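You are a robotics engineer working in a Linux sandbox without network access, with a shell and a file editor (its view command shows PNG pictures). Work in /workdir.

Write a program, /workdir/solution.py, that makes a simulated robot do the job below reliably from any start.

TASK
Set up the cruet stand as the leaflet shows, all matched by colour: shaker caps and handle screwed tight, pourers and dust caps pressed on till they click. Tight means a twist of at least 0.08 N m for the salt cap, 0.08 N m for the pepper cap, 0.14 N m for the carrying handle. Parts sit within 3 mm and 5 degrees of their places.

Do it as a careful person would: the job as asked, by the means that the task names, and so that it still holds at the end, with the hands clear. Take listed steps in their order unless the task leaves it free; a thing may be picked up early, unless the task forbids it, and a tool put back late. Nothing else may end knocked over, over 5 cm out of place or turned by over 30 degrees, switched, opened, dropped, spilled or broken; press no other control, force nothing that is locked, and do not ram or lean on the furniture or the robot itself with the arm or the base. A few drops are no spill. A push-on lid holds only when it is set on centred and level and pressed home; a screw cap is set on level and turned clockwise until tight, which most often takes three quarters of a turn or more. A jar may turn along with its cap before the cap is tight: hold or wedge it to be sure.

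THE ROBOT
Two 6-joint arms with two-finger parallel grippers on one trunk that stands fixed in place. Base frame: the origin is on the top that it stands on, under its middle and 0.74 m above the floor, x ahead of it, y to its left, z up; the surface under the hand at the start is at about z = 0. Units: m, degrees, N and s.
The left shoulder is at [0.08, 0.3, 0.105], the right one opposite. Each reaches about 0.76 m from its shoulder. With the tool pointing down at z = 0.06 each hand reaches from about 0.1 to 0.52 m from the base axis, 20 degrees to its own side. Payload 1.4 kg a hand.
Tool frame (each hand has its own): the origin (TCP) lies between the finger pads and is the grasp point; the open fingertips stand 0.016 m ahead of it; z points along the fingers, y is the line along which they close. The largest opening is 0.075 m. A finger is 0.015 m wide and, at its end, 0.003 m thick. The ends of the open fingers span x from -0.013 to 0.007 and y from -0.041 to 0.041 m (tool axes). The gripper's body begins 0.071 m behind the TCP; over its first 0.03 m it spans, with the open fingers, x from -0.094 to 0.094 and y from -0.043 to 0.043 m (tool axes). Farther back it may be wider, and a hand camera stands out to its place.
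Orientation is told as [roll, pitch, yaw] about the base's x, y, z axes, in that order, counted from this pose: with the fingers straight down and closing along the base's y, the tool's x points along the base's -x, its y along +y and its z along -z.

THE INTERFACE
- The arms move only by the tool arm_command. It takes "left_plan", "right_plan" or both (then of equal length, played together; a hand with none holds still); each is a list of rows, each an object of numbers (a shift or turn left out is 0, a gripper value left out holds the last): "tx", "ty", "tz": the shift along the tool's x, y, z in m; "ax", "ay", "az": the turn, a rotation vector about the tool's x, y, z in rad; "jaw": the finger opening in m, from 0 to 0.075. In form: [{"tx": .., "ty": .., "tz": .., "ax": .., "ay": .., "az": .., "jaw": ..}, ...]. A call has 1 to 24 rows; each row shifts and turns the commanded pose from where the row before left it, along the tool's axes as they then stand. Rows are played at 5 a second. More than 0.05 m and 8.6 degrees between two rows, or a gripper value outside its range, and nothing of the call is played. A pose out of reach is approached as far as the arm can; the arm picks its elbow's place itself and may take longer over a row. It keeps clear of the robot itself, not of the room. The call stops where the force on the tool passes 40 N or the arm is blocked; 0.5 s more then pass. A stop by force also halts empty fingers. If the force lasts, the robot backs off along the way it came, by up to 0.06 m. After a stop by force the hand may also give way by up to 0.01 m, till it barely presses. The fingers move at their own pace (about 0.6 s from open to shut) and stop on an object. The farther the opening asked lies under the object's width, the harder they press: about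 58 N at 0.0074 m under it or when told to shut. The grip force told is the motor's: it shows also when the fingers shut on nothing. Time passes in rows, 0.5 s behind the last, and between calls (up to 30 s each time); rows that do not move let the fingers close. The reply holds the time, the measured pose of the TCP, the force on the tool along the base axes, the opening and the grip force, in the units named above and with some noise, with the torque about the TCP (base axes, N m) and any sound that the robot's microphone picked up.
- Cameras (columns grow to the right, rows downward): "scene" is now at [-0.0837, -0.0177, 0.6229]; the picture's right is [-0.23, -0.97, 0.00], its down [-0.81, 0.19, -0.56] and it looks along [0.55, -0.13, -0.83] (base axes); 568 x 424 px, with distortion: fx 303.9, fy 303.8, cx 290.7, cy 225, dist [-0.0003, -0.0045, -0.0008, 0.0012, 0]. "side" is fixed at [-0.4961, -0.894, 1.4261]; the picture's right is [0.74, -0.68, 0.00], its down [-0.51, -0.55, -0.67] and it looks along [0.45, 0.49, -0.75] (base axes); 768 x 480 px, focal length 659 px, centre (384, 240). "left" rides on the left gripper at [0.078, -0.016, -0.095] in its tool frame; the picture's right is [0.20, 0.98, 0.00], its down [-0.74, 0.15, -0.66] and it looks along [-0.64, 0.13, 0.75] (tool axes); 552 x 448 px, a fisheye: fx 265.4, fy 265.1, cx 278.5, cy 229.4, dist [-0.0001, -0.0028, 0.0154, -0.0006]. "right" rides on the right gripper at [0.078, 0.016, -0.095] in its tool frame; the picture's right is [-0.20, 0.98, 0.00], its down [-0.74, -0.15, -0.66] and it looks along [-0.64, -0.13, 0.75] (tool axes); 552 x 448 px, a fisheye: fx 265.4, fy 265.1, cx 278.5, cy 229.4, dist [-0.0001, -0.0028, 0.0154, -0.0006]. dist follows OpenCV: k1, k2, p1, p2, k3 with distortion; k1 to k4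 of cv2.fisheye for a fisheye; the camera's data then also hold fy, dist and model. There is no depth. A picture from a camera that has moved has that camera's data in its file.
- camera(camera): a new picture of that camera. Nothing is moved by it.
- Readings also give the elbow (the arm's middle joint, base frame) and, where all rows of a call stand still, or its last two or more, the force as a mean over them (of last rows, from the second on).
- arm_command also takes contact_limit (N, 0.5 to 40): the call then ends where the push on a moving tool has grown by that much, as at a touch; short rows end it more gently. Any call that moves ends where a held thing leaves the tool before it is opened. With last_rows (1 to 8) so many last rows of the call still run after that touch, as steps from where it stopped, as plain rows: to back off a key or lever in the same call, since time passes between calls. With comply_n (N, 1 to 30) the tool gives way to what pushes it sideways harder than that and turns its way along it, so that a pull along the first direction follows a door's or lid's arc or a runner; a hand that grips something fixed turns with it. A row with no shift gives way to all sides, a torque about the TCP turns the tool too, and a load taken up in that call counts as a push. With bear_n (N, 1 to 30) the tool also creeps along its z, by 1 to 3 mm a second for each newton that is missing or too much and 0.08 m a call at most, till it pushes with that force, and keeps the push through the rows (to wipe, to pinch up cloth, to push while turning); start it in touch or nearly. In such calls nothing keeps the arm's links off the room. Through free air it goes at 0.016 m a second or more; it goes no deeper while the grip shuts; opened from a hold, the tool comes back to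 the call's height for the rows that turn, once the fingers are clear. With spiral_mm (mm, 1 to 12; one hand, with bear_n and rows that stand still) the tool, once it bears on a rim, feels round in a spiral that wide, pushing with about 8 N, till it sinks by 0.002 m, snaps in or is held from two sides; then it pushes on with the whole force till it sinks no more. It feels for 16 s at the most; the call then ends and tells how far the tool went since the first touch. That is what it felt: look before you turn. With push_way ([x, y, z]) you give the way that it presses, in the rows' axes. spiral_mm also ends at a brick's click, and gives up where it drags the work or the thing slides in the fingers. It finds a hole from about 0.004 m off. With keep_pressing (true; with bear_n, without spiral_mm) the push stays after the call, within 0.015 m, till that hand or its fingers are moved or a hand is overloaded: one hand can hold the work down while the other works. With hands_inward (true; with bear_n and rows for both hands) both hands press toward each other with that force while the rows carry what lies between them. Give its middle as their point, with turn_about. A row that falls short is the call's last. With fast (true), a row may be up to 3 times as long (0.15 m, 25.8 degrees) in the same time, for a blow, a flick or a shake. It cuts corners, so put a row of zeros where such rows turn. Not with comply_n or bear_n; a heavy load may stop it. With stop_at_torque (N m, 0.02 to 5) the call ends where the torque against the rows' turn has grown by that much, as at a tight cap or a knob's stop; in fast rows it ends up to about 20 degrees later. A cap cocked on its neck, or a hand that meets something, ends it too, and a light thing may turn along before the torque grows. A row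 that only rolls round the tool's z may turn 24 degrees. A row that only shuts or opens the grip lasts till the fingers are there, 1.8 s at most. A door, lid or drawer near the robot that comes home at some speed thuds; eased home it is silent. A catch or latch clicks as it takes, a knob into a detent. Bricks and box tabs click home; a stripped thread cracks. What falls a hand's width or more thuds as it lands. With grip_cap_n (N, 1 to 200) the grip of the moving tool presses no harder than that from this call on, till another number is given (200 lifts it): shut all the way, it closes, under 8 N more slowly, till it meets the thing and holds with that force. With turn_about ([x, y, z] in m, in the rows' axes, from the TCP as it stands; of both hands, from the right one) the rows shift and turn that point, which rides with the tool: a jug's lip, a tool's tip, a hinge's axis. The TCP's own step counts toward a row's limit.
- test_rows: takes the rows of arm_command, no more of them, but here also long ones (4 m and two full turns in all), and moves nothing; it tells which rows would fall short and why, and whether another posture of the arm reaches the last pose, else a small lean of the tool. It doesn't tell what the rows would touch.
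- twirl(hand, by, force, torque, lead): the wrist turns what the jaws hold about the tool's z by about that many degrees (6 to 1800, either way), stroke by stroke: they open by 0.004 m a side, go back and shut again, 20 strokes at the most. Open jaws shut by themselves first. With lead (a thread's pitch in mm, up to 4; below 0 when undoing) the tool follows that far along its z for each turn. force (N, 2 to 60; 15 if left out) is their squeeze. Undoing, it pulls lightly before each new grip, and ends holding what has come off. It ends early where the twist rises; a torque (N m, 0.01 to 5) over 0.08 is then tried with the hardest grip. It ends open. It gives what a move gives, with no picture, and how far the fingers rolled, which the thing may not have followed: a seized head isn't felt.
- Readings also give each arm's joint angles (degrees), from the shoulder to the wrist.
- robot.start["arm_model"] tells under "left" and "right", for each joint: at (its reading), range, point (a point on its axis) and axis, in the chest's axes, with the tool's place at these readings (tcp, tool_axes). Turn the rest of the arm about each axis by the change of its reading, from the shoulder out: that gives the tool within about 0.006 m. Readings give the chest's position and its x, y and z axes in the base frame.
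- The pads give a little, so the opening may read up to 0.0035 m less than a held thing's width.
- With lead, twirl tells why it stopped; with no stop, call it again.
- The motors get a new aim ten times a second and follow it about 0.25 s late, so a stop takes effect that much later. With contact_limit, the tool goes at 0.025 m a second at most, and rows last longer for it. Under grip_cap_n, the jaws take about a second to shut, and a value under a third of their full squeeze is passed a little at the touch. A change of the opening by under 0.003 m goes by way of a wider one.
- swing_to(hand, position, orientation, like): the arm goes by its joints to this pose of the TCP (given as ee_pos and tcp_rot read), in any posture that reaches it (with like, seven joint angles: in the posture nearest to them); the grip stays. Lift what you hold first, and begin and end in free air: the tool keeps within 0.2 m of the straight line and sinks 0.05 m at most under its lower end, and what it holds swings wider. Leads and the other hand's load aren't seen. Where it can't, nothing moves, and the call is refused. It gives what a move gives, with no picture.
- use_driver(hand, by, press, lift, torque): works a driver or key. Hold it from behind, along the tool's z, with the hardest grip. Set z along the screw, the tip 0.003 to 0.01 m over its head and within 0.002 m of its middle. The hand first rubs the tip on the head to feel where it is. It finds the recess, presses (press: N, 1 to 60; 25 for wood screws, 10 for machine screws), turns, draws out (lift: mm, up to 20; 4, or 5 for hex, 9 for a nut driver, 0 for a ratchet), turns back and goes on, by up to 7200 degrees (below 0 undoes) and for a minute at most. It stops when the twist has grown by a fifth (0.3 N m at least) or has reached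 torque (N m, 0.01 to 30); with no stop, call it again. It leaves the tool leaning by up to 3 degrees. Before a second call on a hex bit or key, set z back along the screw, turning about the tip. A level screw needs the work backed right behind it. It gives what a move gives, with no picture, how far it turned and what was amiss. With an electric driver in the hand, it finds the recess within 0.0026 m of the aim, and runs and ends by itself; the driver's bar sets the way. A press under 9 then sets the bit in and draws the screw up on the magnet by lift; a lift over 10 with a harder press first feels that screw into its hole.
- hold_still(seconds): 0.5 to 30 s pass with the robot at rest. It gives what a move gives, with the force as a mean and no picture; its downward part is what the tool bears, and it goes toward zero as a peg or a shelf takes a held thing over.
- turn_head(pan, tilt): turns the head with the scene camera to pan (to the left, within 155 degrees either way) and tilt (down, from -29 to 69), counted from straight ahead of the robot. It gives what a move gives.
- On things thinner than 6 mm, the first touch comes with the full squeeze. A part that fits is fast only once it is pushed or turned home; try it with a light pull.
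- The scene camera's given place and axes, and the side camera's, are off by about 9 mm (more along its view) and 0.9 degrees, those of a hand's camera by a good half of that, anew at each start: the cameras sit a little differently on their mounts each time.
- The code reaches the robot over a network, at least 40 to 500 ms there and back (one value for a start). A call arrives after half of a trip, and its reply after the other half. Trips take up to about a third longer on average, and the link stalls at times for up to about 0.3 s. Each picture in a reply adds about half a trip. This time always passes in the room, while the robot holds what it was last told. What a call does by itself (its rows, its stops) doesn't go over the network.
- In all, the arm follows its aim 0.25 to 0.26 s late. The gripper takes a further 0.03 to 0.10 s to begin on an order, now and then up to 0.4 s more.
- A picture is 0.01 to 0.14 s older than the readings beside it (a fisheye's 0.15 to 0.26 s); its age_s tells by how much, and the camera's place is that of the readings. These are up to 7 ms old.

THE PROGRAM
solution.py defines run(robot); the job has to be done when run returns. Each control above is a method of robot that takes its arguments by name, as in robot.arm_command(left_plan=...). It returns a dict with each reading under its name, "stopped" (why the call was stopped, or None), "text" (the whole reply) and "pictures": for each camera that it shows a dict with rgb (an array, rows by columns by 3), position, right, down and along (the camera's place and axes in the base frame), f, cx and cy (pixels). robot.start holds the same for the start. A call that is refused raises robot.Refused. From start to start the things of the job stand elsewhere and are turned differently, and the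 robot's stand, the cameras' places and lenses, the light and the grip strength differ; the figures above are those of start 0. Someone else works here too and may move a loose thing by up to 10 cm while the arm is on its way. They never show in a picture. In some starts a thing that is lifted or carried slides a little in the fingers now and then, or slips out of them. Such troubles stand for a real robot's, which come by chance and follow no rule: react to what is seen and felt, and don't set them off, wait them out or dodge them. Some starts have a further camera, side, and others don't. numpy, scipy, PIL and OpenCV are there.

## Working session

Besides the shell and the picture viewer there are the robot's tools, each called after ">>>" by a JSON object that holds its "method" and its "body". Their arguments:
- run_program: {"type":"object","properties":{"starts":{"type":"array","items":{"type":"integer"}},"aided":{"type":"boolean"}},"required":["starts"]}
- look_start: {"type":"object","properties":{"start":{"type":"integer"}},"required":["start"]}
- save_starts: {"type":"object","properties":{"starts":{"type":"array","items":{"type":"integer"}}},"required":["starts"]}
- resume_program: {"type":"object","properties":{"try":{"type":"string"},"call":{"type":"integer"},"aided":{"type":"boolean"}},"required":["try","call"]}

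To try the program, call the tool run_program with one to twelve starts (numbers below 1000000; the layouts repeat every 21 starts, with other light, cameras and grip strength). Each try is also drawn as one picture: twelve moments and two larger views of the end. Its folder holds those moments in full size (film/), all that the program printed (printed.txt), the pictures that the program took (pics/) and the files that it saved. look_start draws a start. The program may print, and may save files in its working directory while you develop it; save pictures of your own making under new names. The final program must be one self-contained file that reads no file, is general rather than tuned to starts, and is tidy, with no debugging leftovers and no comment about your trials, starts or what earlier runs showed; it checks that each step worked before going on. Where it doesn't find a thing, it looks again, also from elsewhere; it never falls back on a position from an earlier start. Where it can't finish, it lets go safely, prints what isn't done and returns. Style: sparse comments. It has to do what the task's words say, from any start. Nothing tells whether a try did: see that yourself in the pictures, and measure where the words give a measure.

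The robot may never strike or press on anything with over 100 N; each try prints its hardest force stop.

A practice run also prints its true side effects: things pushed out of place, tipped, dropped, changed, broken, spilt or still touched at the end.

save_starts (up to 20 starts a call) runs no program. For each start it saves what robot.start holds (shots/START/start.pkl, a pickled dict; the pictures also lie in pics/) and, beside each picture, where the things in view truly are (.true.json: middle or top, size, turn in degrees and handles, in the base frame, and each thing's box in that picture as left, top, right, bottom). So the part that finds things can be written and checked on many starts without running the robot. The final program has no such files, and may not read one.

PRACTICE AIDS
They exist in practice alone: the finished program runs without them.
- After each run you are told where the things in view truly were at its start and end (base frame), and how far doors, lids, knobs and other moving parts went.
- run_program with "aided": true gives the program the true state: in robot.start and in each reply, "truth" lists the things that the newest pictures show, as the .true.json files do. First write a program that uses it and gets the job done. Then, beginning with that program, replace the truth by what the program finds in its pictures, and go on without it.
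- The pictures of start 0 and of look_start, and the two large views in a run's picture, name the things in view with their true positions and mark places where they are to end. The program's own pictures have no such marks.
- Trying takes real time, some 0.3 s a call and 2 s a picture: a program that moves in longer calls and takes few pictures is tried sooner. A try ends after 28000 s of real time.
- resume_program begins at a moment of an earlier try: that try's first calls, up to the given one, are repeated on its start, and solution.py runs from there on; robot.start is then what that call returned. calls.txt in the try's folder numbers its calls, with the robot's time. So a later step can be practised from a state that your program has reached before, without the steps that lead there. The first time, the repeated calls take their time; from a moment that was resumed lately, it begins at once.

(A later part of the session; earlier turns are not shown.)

```bash
cd /workdir; cat src/arm.py src/bench.py
```

```text
# ---- Moving an arm

class Trouble(Exception):
    pass


class Refusal(Trouble):
    pass


def read_pose(reply, side):
    roll, pitch, yaw = reply[side + '_tcp_rot']
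    return pose(reply[side + '_ee_pos'], rotz(yaw) @ roty(pitch) @ rotx(roll) @ DOWN)


class Arm(Linkage):
    OPEN = 0.075
    STIFFNESS = vec(80, 80, 80, 10, 10, 10)
    DRAG = np.radians([0.35, 0.85, 0.85, 0.85, 0.65, 0.6])
    SAG = np.radians([0, -0.15, -0.1, 0, 0, 0])

    def __init__(self, bench, side):
        start = bench.robot.start
        chest = pose(start['chest position'], np.array(start['chest axes']).T)
        chain = Chain(start['arm_model'][side], chest)
        super().__init__(bench.belief, chain, chain.ik(read_pose(start, side))[0])
        self.bench, self.side, self.width = bench, side, start[side + '_width']
        self.outward = np.sign(chain.foot[1])
        self.lag = self.DRAG * (1, 1, 1, -1, 1, 1)
        self.aim, self.load, self.grip, self.held = None, None, None, 0.0
        self.played, self.caution, self.ahead = 0, 0.007, []
        self.camera = Body(self.belief)
        self.mount = inv(read_pose(start, side)) @ Picture(start['pictures'][side]).given
        self.camera.put(self.pose() @ self.mount, spread(4, 4, 0.35, 0.35), self)
        self.fingers = [Body(self.belief, finger_shape(sign), 'finger') for sign in (1, -1)]
        self.take(start)

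    def take(self, reply):
        self.moved_to(self.chain.ik(read_pose(reply, self.side))[0])
        self.width, self.joints = reply[self.side + '_width'], list(reply[self.side + '_joint angles'])
        for finger, sign in zip(self.fingers, (1, -1)):
            finger.carrier, finger.local = self, pose((0, sign * self.width / 2, 0))

    def hand_balls(self, jaw):
        finger = FINGER_BALLS + (0, jaw / 2, 0, 0)
        lens, root = self.camera.local[:3, 3] - 0.011 * self.camera.local[:3, 2], vec(-0.015, 0, -0.125)
        stalk = [(*(root + s * (lens - root)), 0.008) for s in (0.2, 0.35, 0.5, 0.65, 0.8)]
        return np.vstack([finger, finger * (1, -1, 1, 1), PALM_BALLS, stalk, (*lens, 0.019)])

    def link_balls(self, q):
        _, p, axes = self.chain.frames(q)
        back = unit(np.cross(p[..., 3, :] - p[..., 2, :], axes[..., 2, :]))
        centres = [p[..., 1, :] + s * (p[..., 2, :] - p[..., 1, :]) for s in (0.2, 0.4, 0.6, 0.8, 1)]
        centres += [p[..., 2, :] + s * (p[..., 3, :] - p[..., 2, :]) + 0.05 * (1 - s) * back for s in (0.17, 0.34, 0.5, 0.67, 0.84, 1)]
        centres += [(p[..., 3, :] + p[..., 4, :]) / 2 - 0.035 * axes[..., 4, :], p[..., 4, :] - 0.058 * axes[..., 4, :]]
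        return np.stack(centres, -2), vec(45, 42, 42, 48, 55, 50, 42, 40, 38, 38, 44, 42, 46) / 1000

    def balls(self, q):
        hand, (centres, radii) = self.hand_balls(self.width), self.link_balls(q)
        return np.vstack([np.c_[apply(self.chain.fk(q), hand[:, :3]), hand[:, 3]], np.c_[centres, radii]])

    def freedom(self, q, jaw):
        """How far the postures are from where the robot holds the hand off its shoulder, or has the wrist right above it."""
        T, points, _ = self.chain.frames(q - self.error(self.q))
        hand = self.hand_balls(jaw)[::-1]
        hand = np.vstack([hand[:24], hand[24::3]])
        P, foot = apply(T, hand[:, :3]), self.chain.foot
        shoulder = np.stack([points[:, 1], (points[:, 1] + foot) / 2 - 0.028 * UP], 1)
        low = (FOOTING.distance(P.reshape(-1, 3) - foot).reshape(len(q), -1) - hand[:, 3]).min(1) - 0.025
        room = np.minimum(low, ball_gap(P, hand[:, 3], shoulder, vec(0.048, 0.048))) - self.caution
        return np.minimum(room, norm((points[:, 4] - foot)[:, :2], axis=1) - 0.03)

    def call(self, name, **arguments):
        reply = self.bench.call(name, **arguments)
        self.caution += 0.002 * ("robot's body" in reply['text'])
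        if reply['stopped'] or 'out of reach' in reply['text']:
            self.aim = None
        if self.load and abs(self.width - self.held) > 0.003:
            self.held = self.width
            raise Trouble(f'the {self.load.name} has slipped ' + ('out of' if self.width < 0.002 else 'in') + ' the fingers')
        return reply

    def anchor(self):
        """Rows count from the commanded pose, which creeps and which only a swing sets to a known value."""
        T = self.chain.fk(self.chain.limited(self.q + self.bias(self.q)))
        R = T[:3, :3] @ DOWN
        angles = np.degrees([np.arctan2(R[2, 1], R[2, 2]), -np.arcsin(R[2, 0]), np.arctan2(R[1, 0], R[0, 0])])
        try:
            self.call('swing_to', hand=self.side, position=T[:3, 3].tolist(), orientation=angles.tolist(), like=self.joints)
        except Refusal:
            T = self.chain.fk(self.q)
        self.aim, self.played = T, 0

    def play(self, commands, push=0.0):
        if self.aim is None or self.played > 12 and not push:
            self.anchor()
        rows, self.played = [], self.played + 1
        for T in self.chain.fk(self.chain.limited(np.array(commands))):
            distance, angle = gap(self.aim, T)
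            for left in range(int(max(distance / 0.049, angle / 8.5)) + 1, 0, -1):
                step = between(self.aim, T, 1 / left)
                E = inv(self.aim) @ step
                rows.append(dict(zip(('tx', 'ty', 'tz', 'ax', 'ay', 'az'), np.r_[E[:3, 3], logm(E[:3, :3])].tolist())))
                self.aim = step
        for k in range(0, len(rows), 24):
            reply = self.call('arm_command', **{self.side + '_plan': rows[k:k + 24]})
            if self.aim is None:
                break
        return reply

    def bias(self, q, push=0.0, at=None):
        """How far the joints must be commanded ahead to bear the load and to press down with push at a tool point."""
        T = self.chain.fk(q)
        torque = np.zeros(6)
        if self.load:
            torque += self.load.weight * self.chain.jacobian(q, apply(T @ self.load.local, self.load.shape.middle))[2]
        if push:
            torque -= push * self.chain.jacobian(q, apply(T, at))[2]
        return self.SAG + torque / self.STIFFNESS

    def commands(self, postures, push=0.0, at=None):
        readings = np.array([q - self.error(q) for q in postures])
        moving = np.clip(np.diff([self.q, *readings], axis=0) / np.radians(0.15), -1, 1)
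        return [q + self.DRAG * m + self.bias(q, push, at) for q, m in zip(readings, moving)]

    def pace(self, path, speed):
        """The path cut into rows, gently started and ended."""
        T = self.chain.fk(path)
        steps = [max(gap(a, b)[0] / 0.04, gap(a, b)[1] / 7, np.degrees(np.abs(d).max()) / 10) for a, b, d in zip(T, T[1:], np.diff(path, axis=0))]
        done = np.r_[0, np.cumsum(steps)] + 1e-9 * np.arange(len(path))
        count = int(done[-1] / speed) + 3
        rate = np.minimum(np.minimum(np.arange(count), np.arange(count)[::-1]) + 1, 3) / 3
        return np.stack([np.interp(np.cumsum(rate) / rate.sum() * done[-1], done, joint) for joint in path.T], 1)

    def follow(self, paths, speed=1.0, push=0.0, at=None):
        commands = self.commands(np.vstack([self.pace(path, speed) for path in paths]), push, at)
        return self.play(commands + commands[-1:], push)

    def solve(self, T):
        q, margin = self.chain.ik(T)
        if margin < 0:
            raise Trouble(f'the {self.side} hand cannot reach there')
        return q

    def eased(self, goals):
        """Postures for those of the goals that can be reached, with the tool leaned outward as little as that takes."""
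        found = []
        for T in goals:
            axis = np.cross(unit((T[:3, 3] - self.chain.foot) * (1, 1, 0)), UP)
            q, margins = self.chain.ik(pose(T[:3, 3], [expm(axis * np.radians(a)) @ T[:3, :3] for a in range(0, 70, 2)]))
            found += list(q[margins > 1.5][:1])
        return found

    def lifted(self, q, dz):
        """The posture in which the shoulder alone has raised the load by dz."""
        foot = apply(self.chain.fk(q), self.load.local[:3, 3])
        return q + np.eye(6)[1] * dz / self.chain.jacobian(q, foot)[2, 1]

    def line(self, goal, start=None):
        start = self.pose() if start is None else start
        path, margins = self.chain.ik(np.array([between(start, goal, s) for s in np.linspace(0, 1, 9)]))
        if margins[1:].min() < min(0.3, margins[0]):
            raise Trouble(f'the {self.side} hand cannot reach there')
        return path

    def glide(self, goal, speed=0.3, **options):
        return self.follow([self.line(goal)], speed, **options)

    def pass_through(self, goals, speed):
        postures = self.eased(goals)
        if postures:
            self.follow([np.array([self.posture(), *postures])], speed)

    def ease(self):
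        """Take the strain off the joints but for a light push, so that nothing is pulled out of its seat."""
        rest = self.q + self.bias(self.q, 1.5, np.zeros(3))
        start = rest if self.aim is None else self.chain.ik(self.aim)[0]
        self.play(np.linspace(start, rest, 5)[1:], True)

    def set_jaw(self, jaw, force=200):
        self.call('arm_command', **{self.side + '_plan': [{'jaw': float(min(jaw, self.OPEN))}]}, grip_cap_n=force)

    def settle(self, goal, at, tolerance=0.0005):
        """Work the joints past their friction until the tool point at is level with where the goal posture has it."""
        goal = goal - self.error(goal)
        J = self.chain.jacobian(goal, apply(self.chain.fk(goal), at))
        way = vec(1, 1, 1, -1, 1, 1)
        lag, moving, wanted = self.lag, np.ones(6, bool), goal
        for _ in range(7):
            rest = self.q + self.bias(self.q)
            end = np.where(moving, wanted + self.bias(goal) + lag, rest)
            back = np.where(moving, end - way * (2 * self.DRAG + np.radians(0.8)), rest)
            self.play([back] * 3 + [back + (end - back) * s for s in (1 / 3, 2 / 3, 1, 1)])
            lag[:] = np.clip(lag + 0.7 * moving * np.clip(wanted - self.q, -0.01, 0.01), -0.028, 0.028)
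            miss = (goal - self.q) * (1, 0, 1, 1, 1, 1)
            off = J[:2] @ miss
            if np.degrees(norm(J[3:] @ miss)) > 1.2:
                moving, wanted = np.ones(6, bool), goal
            elif norm(off) < tolerance:
                break
            else:
                fix = np.zeros(6)
                fix[3:5] = np.linalg.lstsq(J[:2, 3:5], off, rcond=0.1)[0]
                moving, wanted = np.abs(fix) * norm(J[:2], axis=0) > 0.6 * tolerance, self.q + fix
            tolerance *= 1.07
        return norm(off)


# ---- The robot at its table: looking, and finding free ways

class Bench:
    CEILING = 0.235

    def __init__(self, robot):
        self.robot, self.belief, self.arms = robot, Belief(), []
        self.arms = [Arm(self, side) for side in ('left', 'right')]
        self.head = Body(self.belief)
        self.board = Body(self.belief, board_shape(), 'board')
        self.base = Body(self.belief, base_shape(), 'base')
        self.base.colour = WHITE
        self.things, self.views = [], []
        self.ceiling, self.fitting = self.CEILING, None
        self.random = np.random.default_rng(0)

    def call(self, name, **arguments):
        try:
            reply = getattr(self.robot, name)(**arguments)
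        except self.robot.Refused as refusal:
            raise Refusal(f'{name} was refused: {refusal}') from None
        heard = str(reply.get('heard'))
        if self.fitting:
            self.fitting.clicks += heard.count('snap') + heard.count('click') - heard.count('pop')
        for arm in self.arms if name != 'camera' else ():
            arm.take(reply)
        return reply

    def other(self, arm):
        return self.arms[arm is self.arms[0]]

    def scene(self):
        return [body for body in [self.board, self.base] + self.things if body.known()]

    def on_board(self, P, margin=0.0):
        return np.all(np.abs(apply(inv(self.board.pose()), P)[..., :2]) < vec(0.165, 0.43) - margin, -1)

    def floor(self, P, shape=None):
        """The height of the table, the board or the base under each point of a shape."""
        if not self.board.known():
            return np.full(P.shape[:-1], BOARD_TOP)
        on_base = np.all(np.abs(apply(inv(self.base.pose()), P)[..., :2]) < (0.075, 0.1), -1) & (shape is not self.base.shape)
        return self.board.pose()[2, 3] + BOARD_TOP * self.on_board(P) + BASE_TOP * on_base

    def resting(self, shape, R, point):
        """The pose of a shape that is turned by R and let down with its middle over the point."""
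        T = pose(point - R @ shape.middle, R)
        P = apply(T, shape.corners)
        return raised(T, np.max(self.floor(P, shape) - P[:, 2]))

    def turn_head(self, pan, tilt):
        self.call('turn_head', pan=pan, tilt=tilt)
        self.head.local = None

    def views_from(self, *arms):
        """New pictures from the hands' cameras and, for None, from the head's."""
        time.sleep(0.35)
        pictures = []
        for arm in arms:
            name = arm.side if arm else 'scene'
            pictures.append(Picture(self.call('camera', camera=name)['pictures'][name]))
            if arm:
                arm.moved_to(arm.chain.ik(pictures[-1].given @ inv(arm.mount))[0])
            elif not self.head.known():
                self.head.put(pictures[-1].given, spread(7, 8, 0.7, 0.7))
        return [self.view(picture, arm) for picture, arm in zip(pictures, arms)]

    def view(self, picture, arm):
        shapes = [(PALM, a.pose()) for a in self.arms] + [(f.shape, f.pose()) for a in self.arms for f in a.fingers]
        shapes += [(MAST, np.eye(4))] + [(PEDESTAL, pose(a.chain.foot)) for a in self.arms]
        balls = []
        for a in self.arms:
            rest = a.balls(a.posture())[2 * len(FINGER_BALLS) + len(PALM_BALLS):]
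            balls += [rest[6:] if a is arm else rest + (0, 0, 0, 0.002), [(*(a.chain.foot - (0, 0, z)), 0.058) for z in (0, 0.06)]]
        return View(picture, arm.camera if arm else self.head, shapes, np.vstack(balls))

    def look(self, *cameras, thing=None, guesses=()):
        """Correct the estimate by new pictures. Of the guesses at where a thing has got to, the one that fits best is taken."""
        views = self.views_from(*cameras)
        before, best, extents = self.belief.save(), None, []
        for guess in (None, *guesses):
            self.belief.restore(before)
            if guess:
                thing.put(*guess)
            sightings = self.agree(views)
            own = [s for s in sightings if s.body is thing]
            extents.append(1 + sum(s.w.sum() for s in own))
            score = quality(own) * np.sqrt(min(extents[-1] / extents[0], 1))
            if best is None or score > best[0] + 0.04:
                best = score, sightings, self.belief.save()
            trace('      guess', thing and thing.name, '%.2f' % score, level=2)
            if best[0] > 0.7:
                break
        self.belief.restore(best[2])
        self.keep(views)
        return best[1]

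    def agree(self, views):
        """Align with the views; where one does not fit, doubt the arm that took it and then leave it out."""
        before = self.belief.save()
        for doubt in (0.6, 2.0, None):
            sightings = self.belief.align(views, self.scene(), self.scene())
            poor = [v for v in views if quality([s for s in sightings if s.view is v]) < 0.36]
            if not poor:
                return sightings
            self.belief.restore(before)
            for view in poor if doubt else ():
                (view.camera.carrier or view.camera).loosen(spread(4, 4, 1, 1) * doubt)
        views = [v for v in views if v not in poor]
        return self.belief.align(views, self.scene(), self.scene())

    def keep(self, views):
        for view in views:
            view.freeze(self.board)
        self.views = (self.views + views)[-8:]

    def clearance(self, arm, q, jaw, moved=(), spare=(), now=True, droop=0.0):
        """Least distance of the arm at each posture from everything, and the same with some grace for what may be near.
        Unless it is for now, the hand counts as empty and the other arm as parked. A load may hang lower by droop."""
        hand, (links, link_radii), T = arm.hand_balls(jaw), arm.link_balls(q), arm.chain.fk(q)
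        if arm.load and now:
            skin = apply(arm.load.local, arm.load.skin) - droop * arm.pose()[2, :3]
            hand = np.vstack([np.c_[skin, np.zeros(len(skin))], hand])
        P = np.concatenate([apply(T, hand[:, :3]), links], 1)
        radii = np.r_[hand[:, 3], link_radii]
        hard = P[..., 2] - radii
        hard[:, :len(hand)] -= self.ceiling
        soft = hard + 0.012
        poses = dict(moved)
        obstacles = [(b.shape, poses.get(b, b.pose()), b in spare or b is self.board) for b in self.scene() if b in poses or not b.rides_on(arm)]
        obstacles += [(MAST, np.eye(4), False)] + [(PEDESTAL, pose(a.chain.foot), False) for a in self.arms]
        for shape, M, near in obstacles:
            L = (P - M[:3, 3]) @ M[:3, :3]
            close = np.all((L > shape.low - 0.03 - radii[:, None]) & (L < shape.high + 0.03 + radii[:, None]), -1)
            if shape is PEDESTAL and np.allclose(M[:3, 3], arm.chain.foot):
                close[:, len(hand):] = False
            d = shape.distance(L[close]) - np.broadcast_to(radii, close.shape)[close]
            hard[close], soft[close] = np.minimum(hard[close], d), np.minimum(soft[close], d + 0.008 * near)
        rest = [(P[:, :len(hand):3], radii[:len(hand):3], links[:, :8], link_radii[:8]),
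                (P[:, len(hand) - 1:len(hand)], radii[len(hand) - 1:len(hand)], links[:, :9], link_radii[:9])]
        other, some = self.other(arm), (radii > 0.0065) | (np.arange(len(radii)) % 4 == 0)
        for posture in [other.posture()] + other.ahead if now else [self.rest_posture(other)]:
            balls = other.balls(posture)
            balls = np.vstack([balls[:2 * len(FINGER_BALLS):5], balls[2 * len(FINGER_BALLS):]])
            rest.append((P[:, some], radii[some] + 0.022, balls[None, :, :3], balls[:, 3]))
        apart, freedom = np.min([ball_gap(*pair) for pair in rest], 0).clip(max=0.03), arm.freedom(q, jaw)
        return np.min([hard.min(1), apart, freedom], 0), np.min([soft.min(1), apart, freedom + 0.008], 0)

    def exits(self, arm, q):
        """Postures above and behind q, by which a way may leave it or reach it."""
        T = arm.chain.fk(q)
        back = unit((arm.chain.foot - T[:3, 3]) * (1, 1, 0))
        shifts = [rise * UP + retreat * back for rise in (0.03, 0.06, 0.1, 0.15, 0.2) for retreat in (0, 0.06, 0.12)]
        return arm.eased([pose(shift) @ T for shift in shifts + [-0.05 * T[:3, 2], 0.05 * back]])

    def route(self, arm, goal, widening=0.2):
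        """The shortest way to the goal posture, through a net of postures, that keeps clear of everything."""
        ends, jaw = np.array([arm.posture(), goal]), arm.width
        tips, room = arm.chain.fk(ends)[:, :3, 3], self.clearance(arm, ends, jaw, droop=0.012)[0]
        most_tilt = arm.load and tilt_of(arm.chain.fk(ends) @ arm.load.local).max() + 27

        def free(q):
            T = arm.chain.fk(q)
            away = norm(T[:, None, :3, 3] - tips, axis=2) + 0.1 * np.abs(q[:, None] - ends).max(2)
            clear = self.clearance(arm, q, jaw, droop=0.012)[0] >= np.minimum((np.minimum(room, 0.012) - 0.002 + widening * away).min(1), 0.02)
            return clear & (tilt_of(T @ arm.load.local) <= most_tilt) if arm.load else clear

        share = self.random.uniform(-0.2, 1.2, (120, 1))
        high = ends[0] + share * (goal - ends[0]) + self.random.normal(0, 0.25, (120, 6))
        high[:, 1:4] = np.radians(self.random.uniform((-50, 50, 10), (25, 125, 85), (120, 3)))
        stops = np.vstack([*self.exits(arm, ends[0]), *self.exits(arm, goal), high[arm.chain.margin(high) > 5]])
        stops = np.vstack([ends, stops[free(stops)][:70]])
        P = arm.chain.fk(stops)[:, :3, 3]
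        lengths = norm(P[:, None] - P, axis=2) + 0.05 * np.abs(stops[:, None] - stops).sum(2) + 0.03
        legs = {}
        for _ in range(500):
            before, way, here = dijkstra(lengths, indices=1, return_predecessors=True)[1], [], 0
            while here != 1:
                there = before[here]
                if there < 0:
                    return self.route(arm, goal, widening / 3) if widening > 0.03 else None
                if (here, there) not in legs:
                    steps = np.abs(stops[there] - stops[here]) @ vec(0.5, 0.5, 0.5, 0.3, 0.2, 0.12) / 0.012
                    legs[here, there] = np.linspace(stops[here], stops[there], 3 + int(steps))
                    if not (free(legs[here, there][1::6]).all() and free(legs[here, there]).all()):
                        lengths[here, there] = lengths[there, here] = 0
                        break
                way.append(legs[here, there])
                here = there
            else:
                return way
        return None

    def open_to(self, arm, jaw):
        if abs(jaw - arm.width) > 0.003:
            if self.clearance(arm, arm.posture()[None], jaw)[0][0] < 0.003:
                self.rise(arm)
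            arm.set_jaw(jaw)

    def travel(self, arm, goal, insist=True):
        """Go to the goal posture; if there is no way, get the other arm out of it."""
        paths, other = self.route(arm, goal), self.other(arm)
        if paths is None and insist and not other.grip and not self.parked(other):
            self.travel(other, self.rest_posture(other), False)
            paths = self.route(arm, goal)
        if paths is None:
            raise Trouble(f'the {arm.side} arm finds no free way')
        self.drive(arm, paths)

    def drive(self, arm, paths):
        arm.follow(paths, 0.7 if arm.load else 1.0)
        for again in (True, False):
            off = np.degrees(np.abs(arm.posture() - paths[-1][-1]).max())
            if off < 3.5:
                return
            if off > 12 or not again:
                raise Trouble(f'the {arm.side} arm was stopped on its way')
            arm.anchor()
            arm.follow([np.array([arm.posture(), paths[-1][-1]])], 0.4)

    def rise(self, arm):
        """Straight up until the fingers are above everything that may stand on the table."""
        T = arm.pose()
        arm.pass_through([raised(T, dz) for dz in np.arange(0.02, self.CEILING + 0.06 - T[2, 3], 0.02)], 1.0)

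    def rest_posture(self, arm):
        return np.radians([20 * arm.outward, -32, 78, 92, 0, 0])

    def parked(self, arm):
        return np.degrees(np.abs(arm.posture() - self.rest_posture(arm)).max()) < 8

    def park(self, arm):
        if not self.parked(arm):
            self.travel(arm, self.rest_posture(arm))

    def viewpoints(self, arm, points, distance, elevation, through=(), unlike=()):
        """The best postures from which the hand's camera sees the points, about that far and that steeply."""
        n, target, random, other = 12000, points.mean(0), self.random, self.other(arm)
        shapes = [(b.shape, inv(b.pose())) for b in self.scene() + other.fingers if b not in through] + [(PALM, inv(other.pose()))]
        own = [(f.shape, pose((0, -sign * arm.OPEN / 2, 0))) for f, sign in zip(arm.fingers, (1, -1))] + [(PALM, np.eye(4))]
        links = other.balls(other.posture())[2 * len(FINGER_BALLS) + len(PALM_BALLS):]

        def rank(q):
            T = arm.chain.fk(q)
            eyes, P = apply(T, arm.camera.local[:3, 3]), apply(inv(T), points)
            rays, way = unit(apply(inv(arm.camera.local), P)), unit(target - eyes)
            hidden = (rays[..., 2] < 0.58) | (np.abs(rays[..., 1]) > 0.71)
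            for shape, M in own:
                hidden |= shape.hides(apply(M, arm.camera.local[:3, 3]), apply(M, P.reshape(-1, 3)), 0.003).reshape(hidden.shape)
            for k, point in enumerate(points):
                hidden[:, k] |= passes(point, eyes, links[:, :3], links[:, 3])
                for shape, M in shapes:
                    hidden[:, k] |= shape.hides(apply(M, point), apply(M, eyes))
            cost = 6 * hidden.mean(1) + 2.5 * np.abs(np.log(norm(target - eyes, axis=1) / distance)) + 0.15 * np.abs(q - arm.posture()).sum(1)
            cost += ((np.degrees(np.arcsin(-way[:, 2])) - elevation) / 22) ** 2 + 4 * (1 - rays.mean(1) @ vec(0, -0.26, 0.966))
            for eye in unlike:
                cost += 4 * (way @ unit(target - eye)) ** 2
            best = np.argsort(cost)[:250]
            return q[best[self.clearance(arm, q[best], arm.OPEN)[0] > 0.02]]

        R = rotz(random.uniform(0, 360, n)) @ roty(90 + np.clip(elevation + random.normal(0, 15, n), 8, 88)) @ rotz(random.uniform(0, 360, n))
        eyes = target - R[..., 2] * distance * random.uniform(0.9, 1.8, (n, 1))
        q, margins = arm.chain.ik(pose(eyes, R @ roty(random.uniform(-35, 35, n)) @ rotx(random.uniform(-40, 5, n))) @ inv(arm.camera.local))
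        q = q[margins > 5][:1200]
        for step in (6, 3, 0):
            q = rank(q)[:20] if len(q) else q
            if len(q) and step:
                near = np.repeat(q, 400 // len(q), 0)
                near += np.radians(step) * random.normal(size=near.shape)
                q = np.vstack([q, near[arm.chain.margin(near) > 5]])
        return q

    def peer(self, arm, points, distance, elevation, **wishes):
        self.open_to(arm, arm.OPEN)
        for farther in (1, 1.2, 1.5):
            for q in self.viewpoints(arm, points, distance * farther, elevation, **wishes)[:1]:
                paths = self.route(arm, q)
                if paths:
                    self.drive(arm, paths)
                    return True
            trace('   no viewpoint', arm.side, farther)
        return False


def ball_gap(A, a, B, b):
    square = np.sum(A * A, -1)[:, :, None] + np.sum(B * B, -1)[:, None] - 2 * A @ np.swapaxes(B, 1, 2)
    return (np.sqrt(np.maximum(square, 0)) - a[:, None] - b).min((1, 2))


def around(point, radius, height=0.0):
    return point + np.vstack([circle(radius, z, n=6) for z in (-height, height)] + [np.zeros(3)])
```

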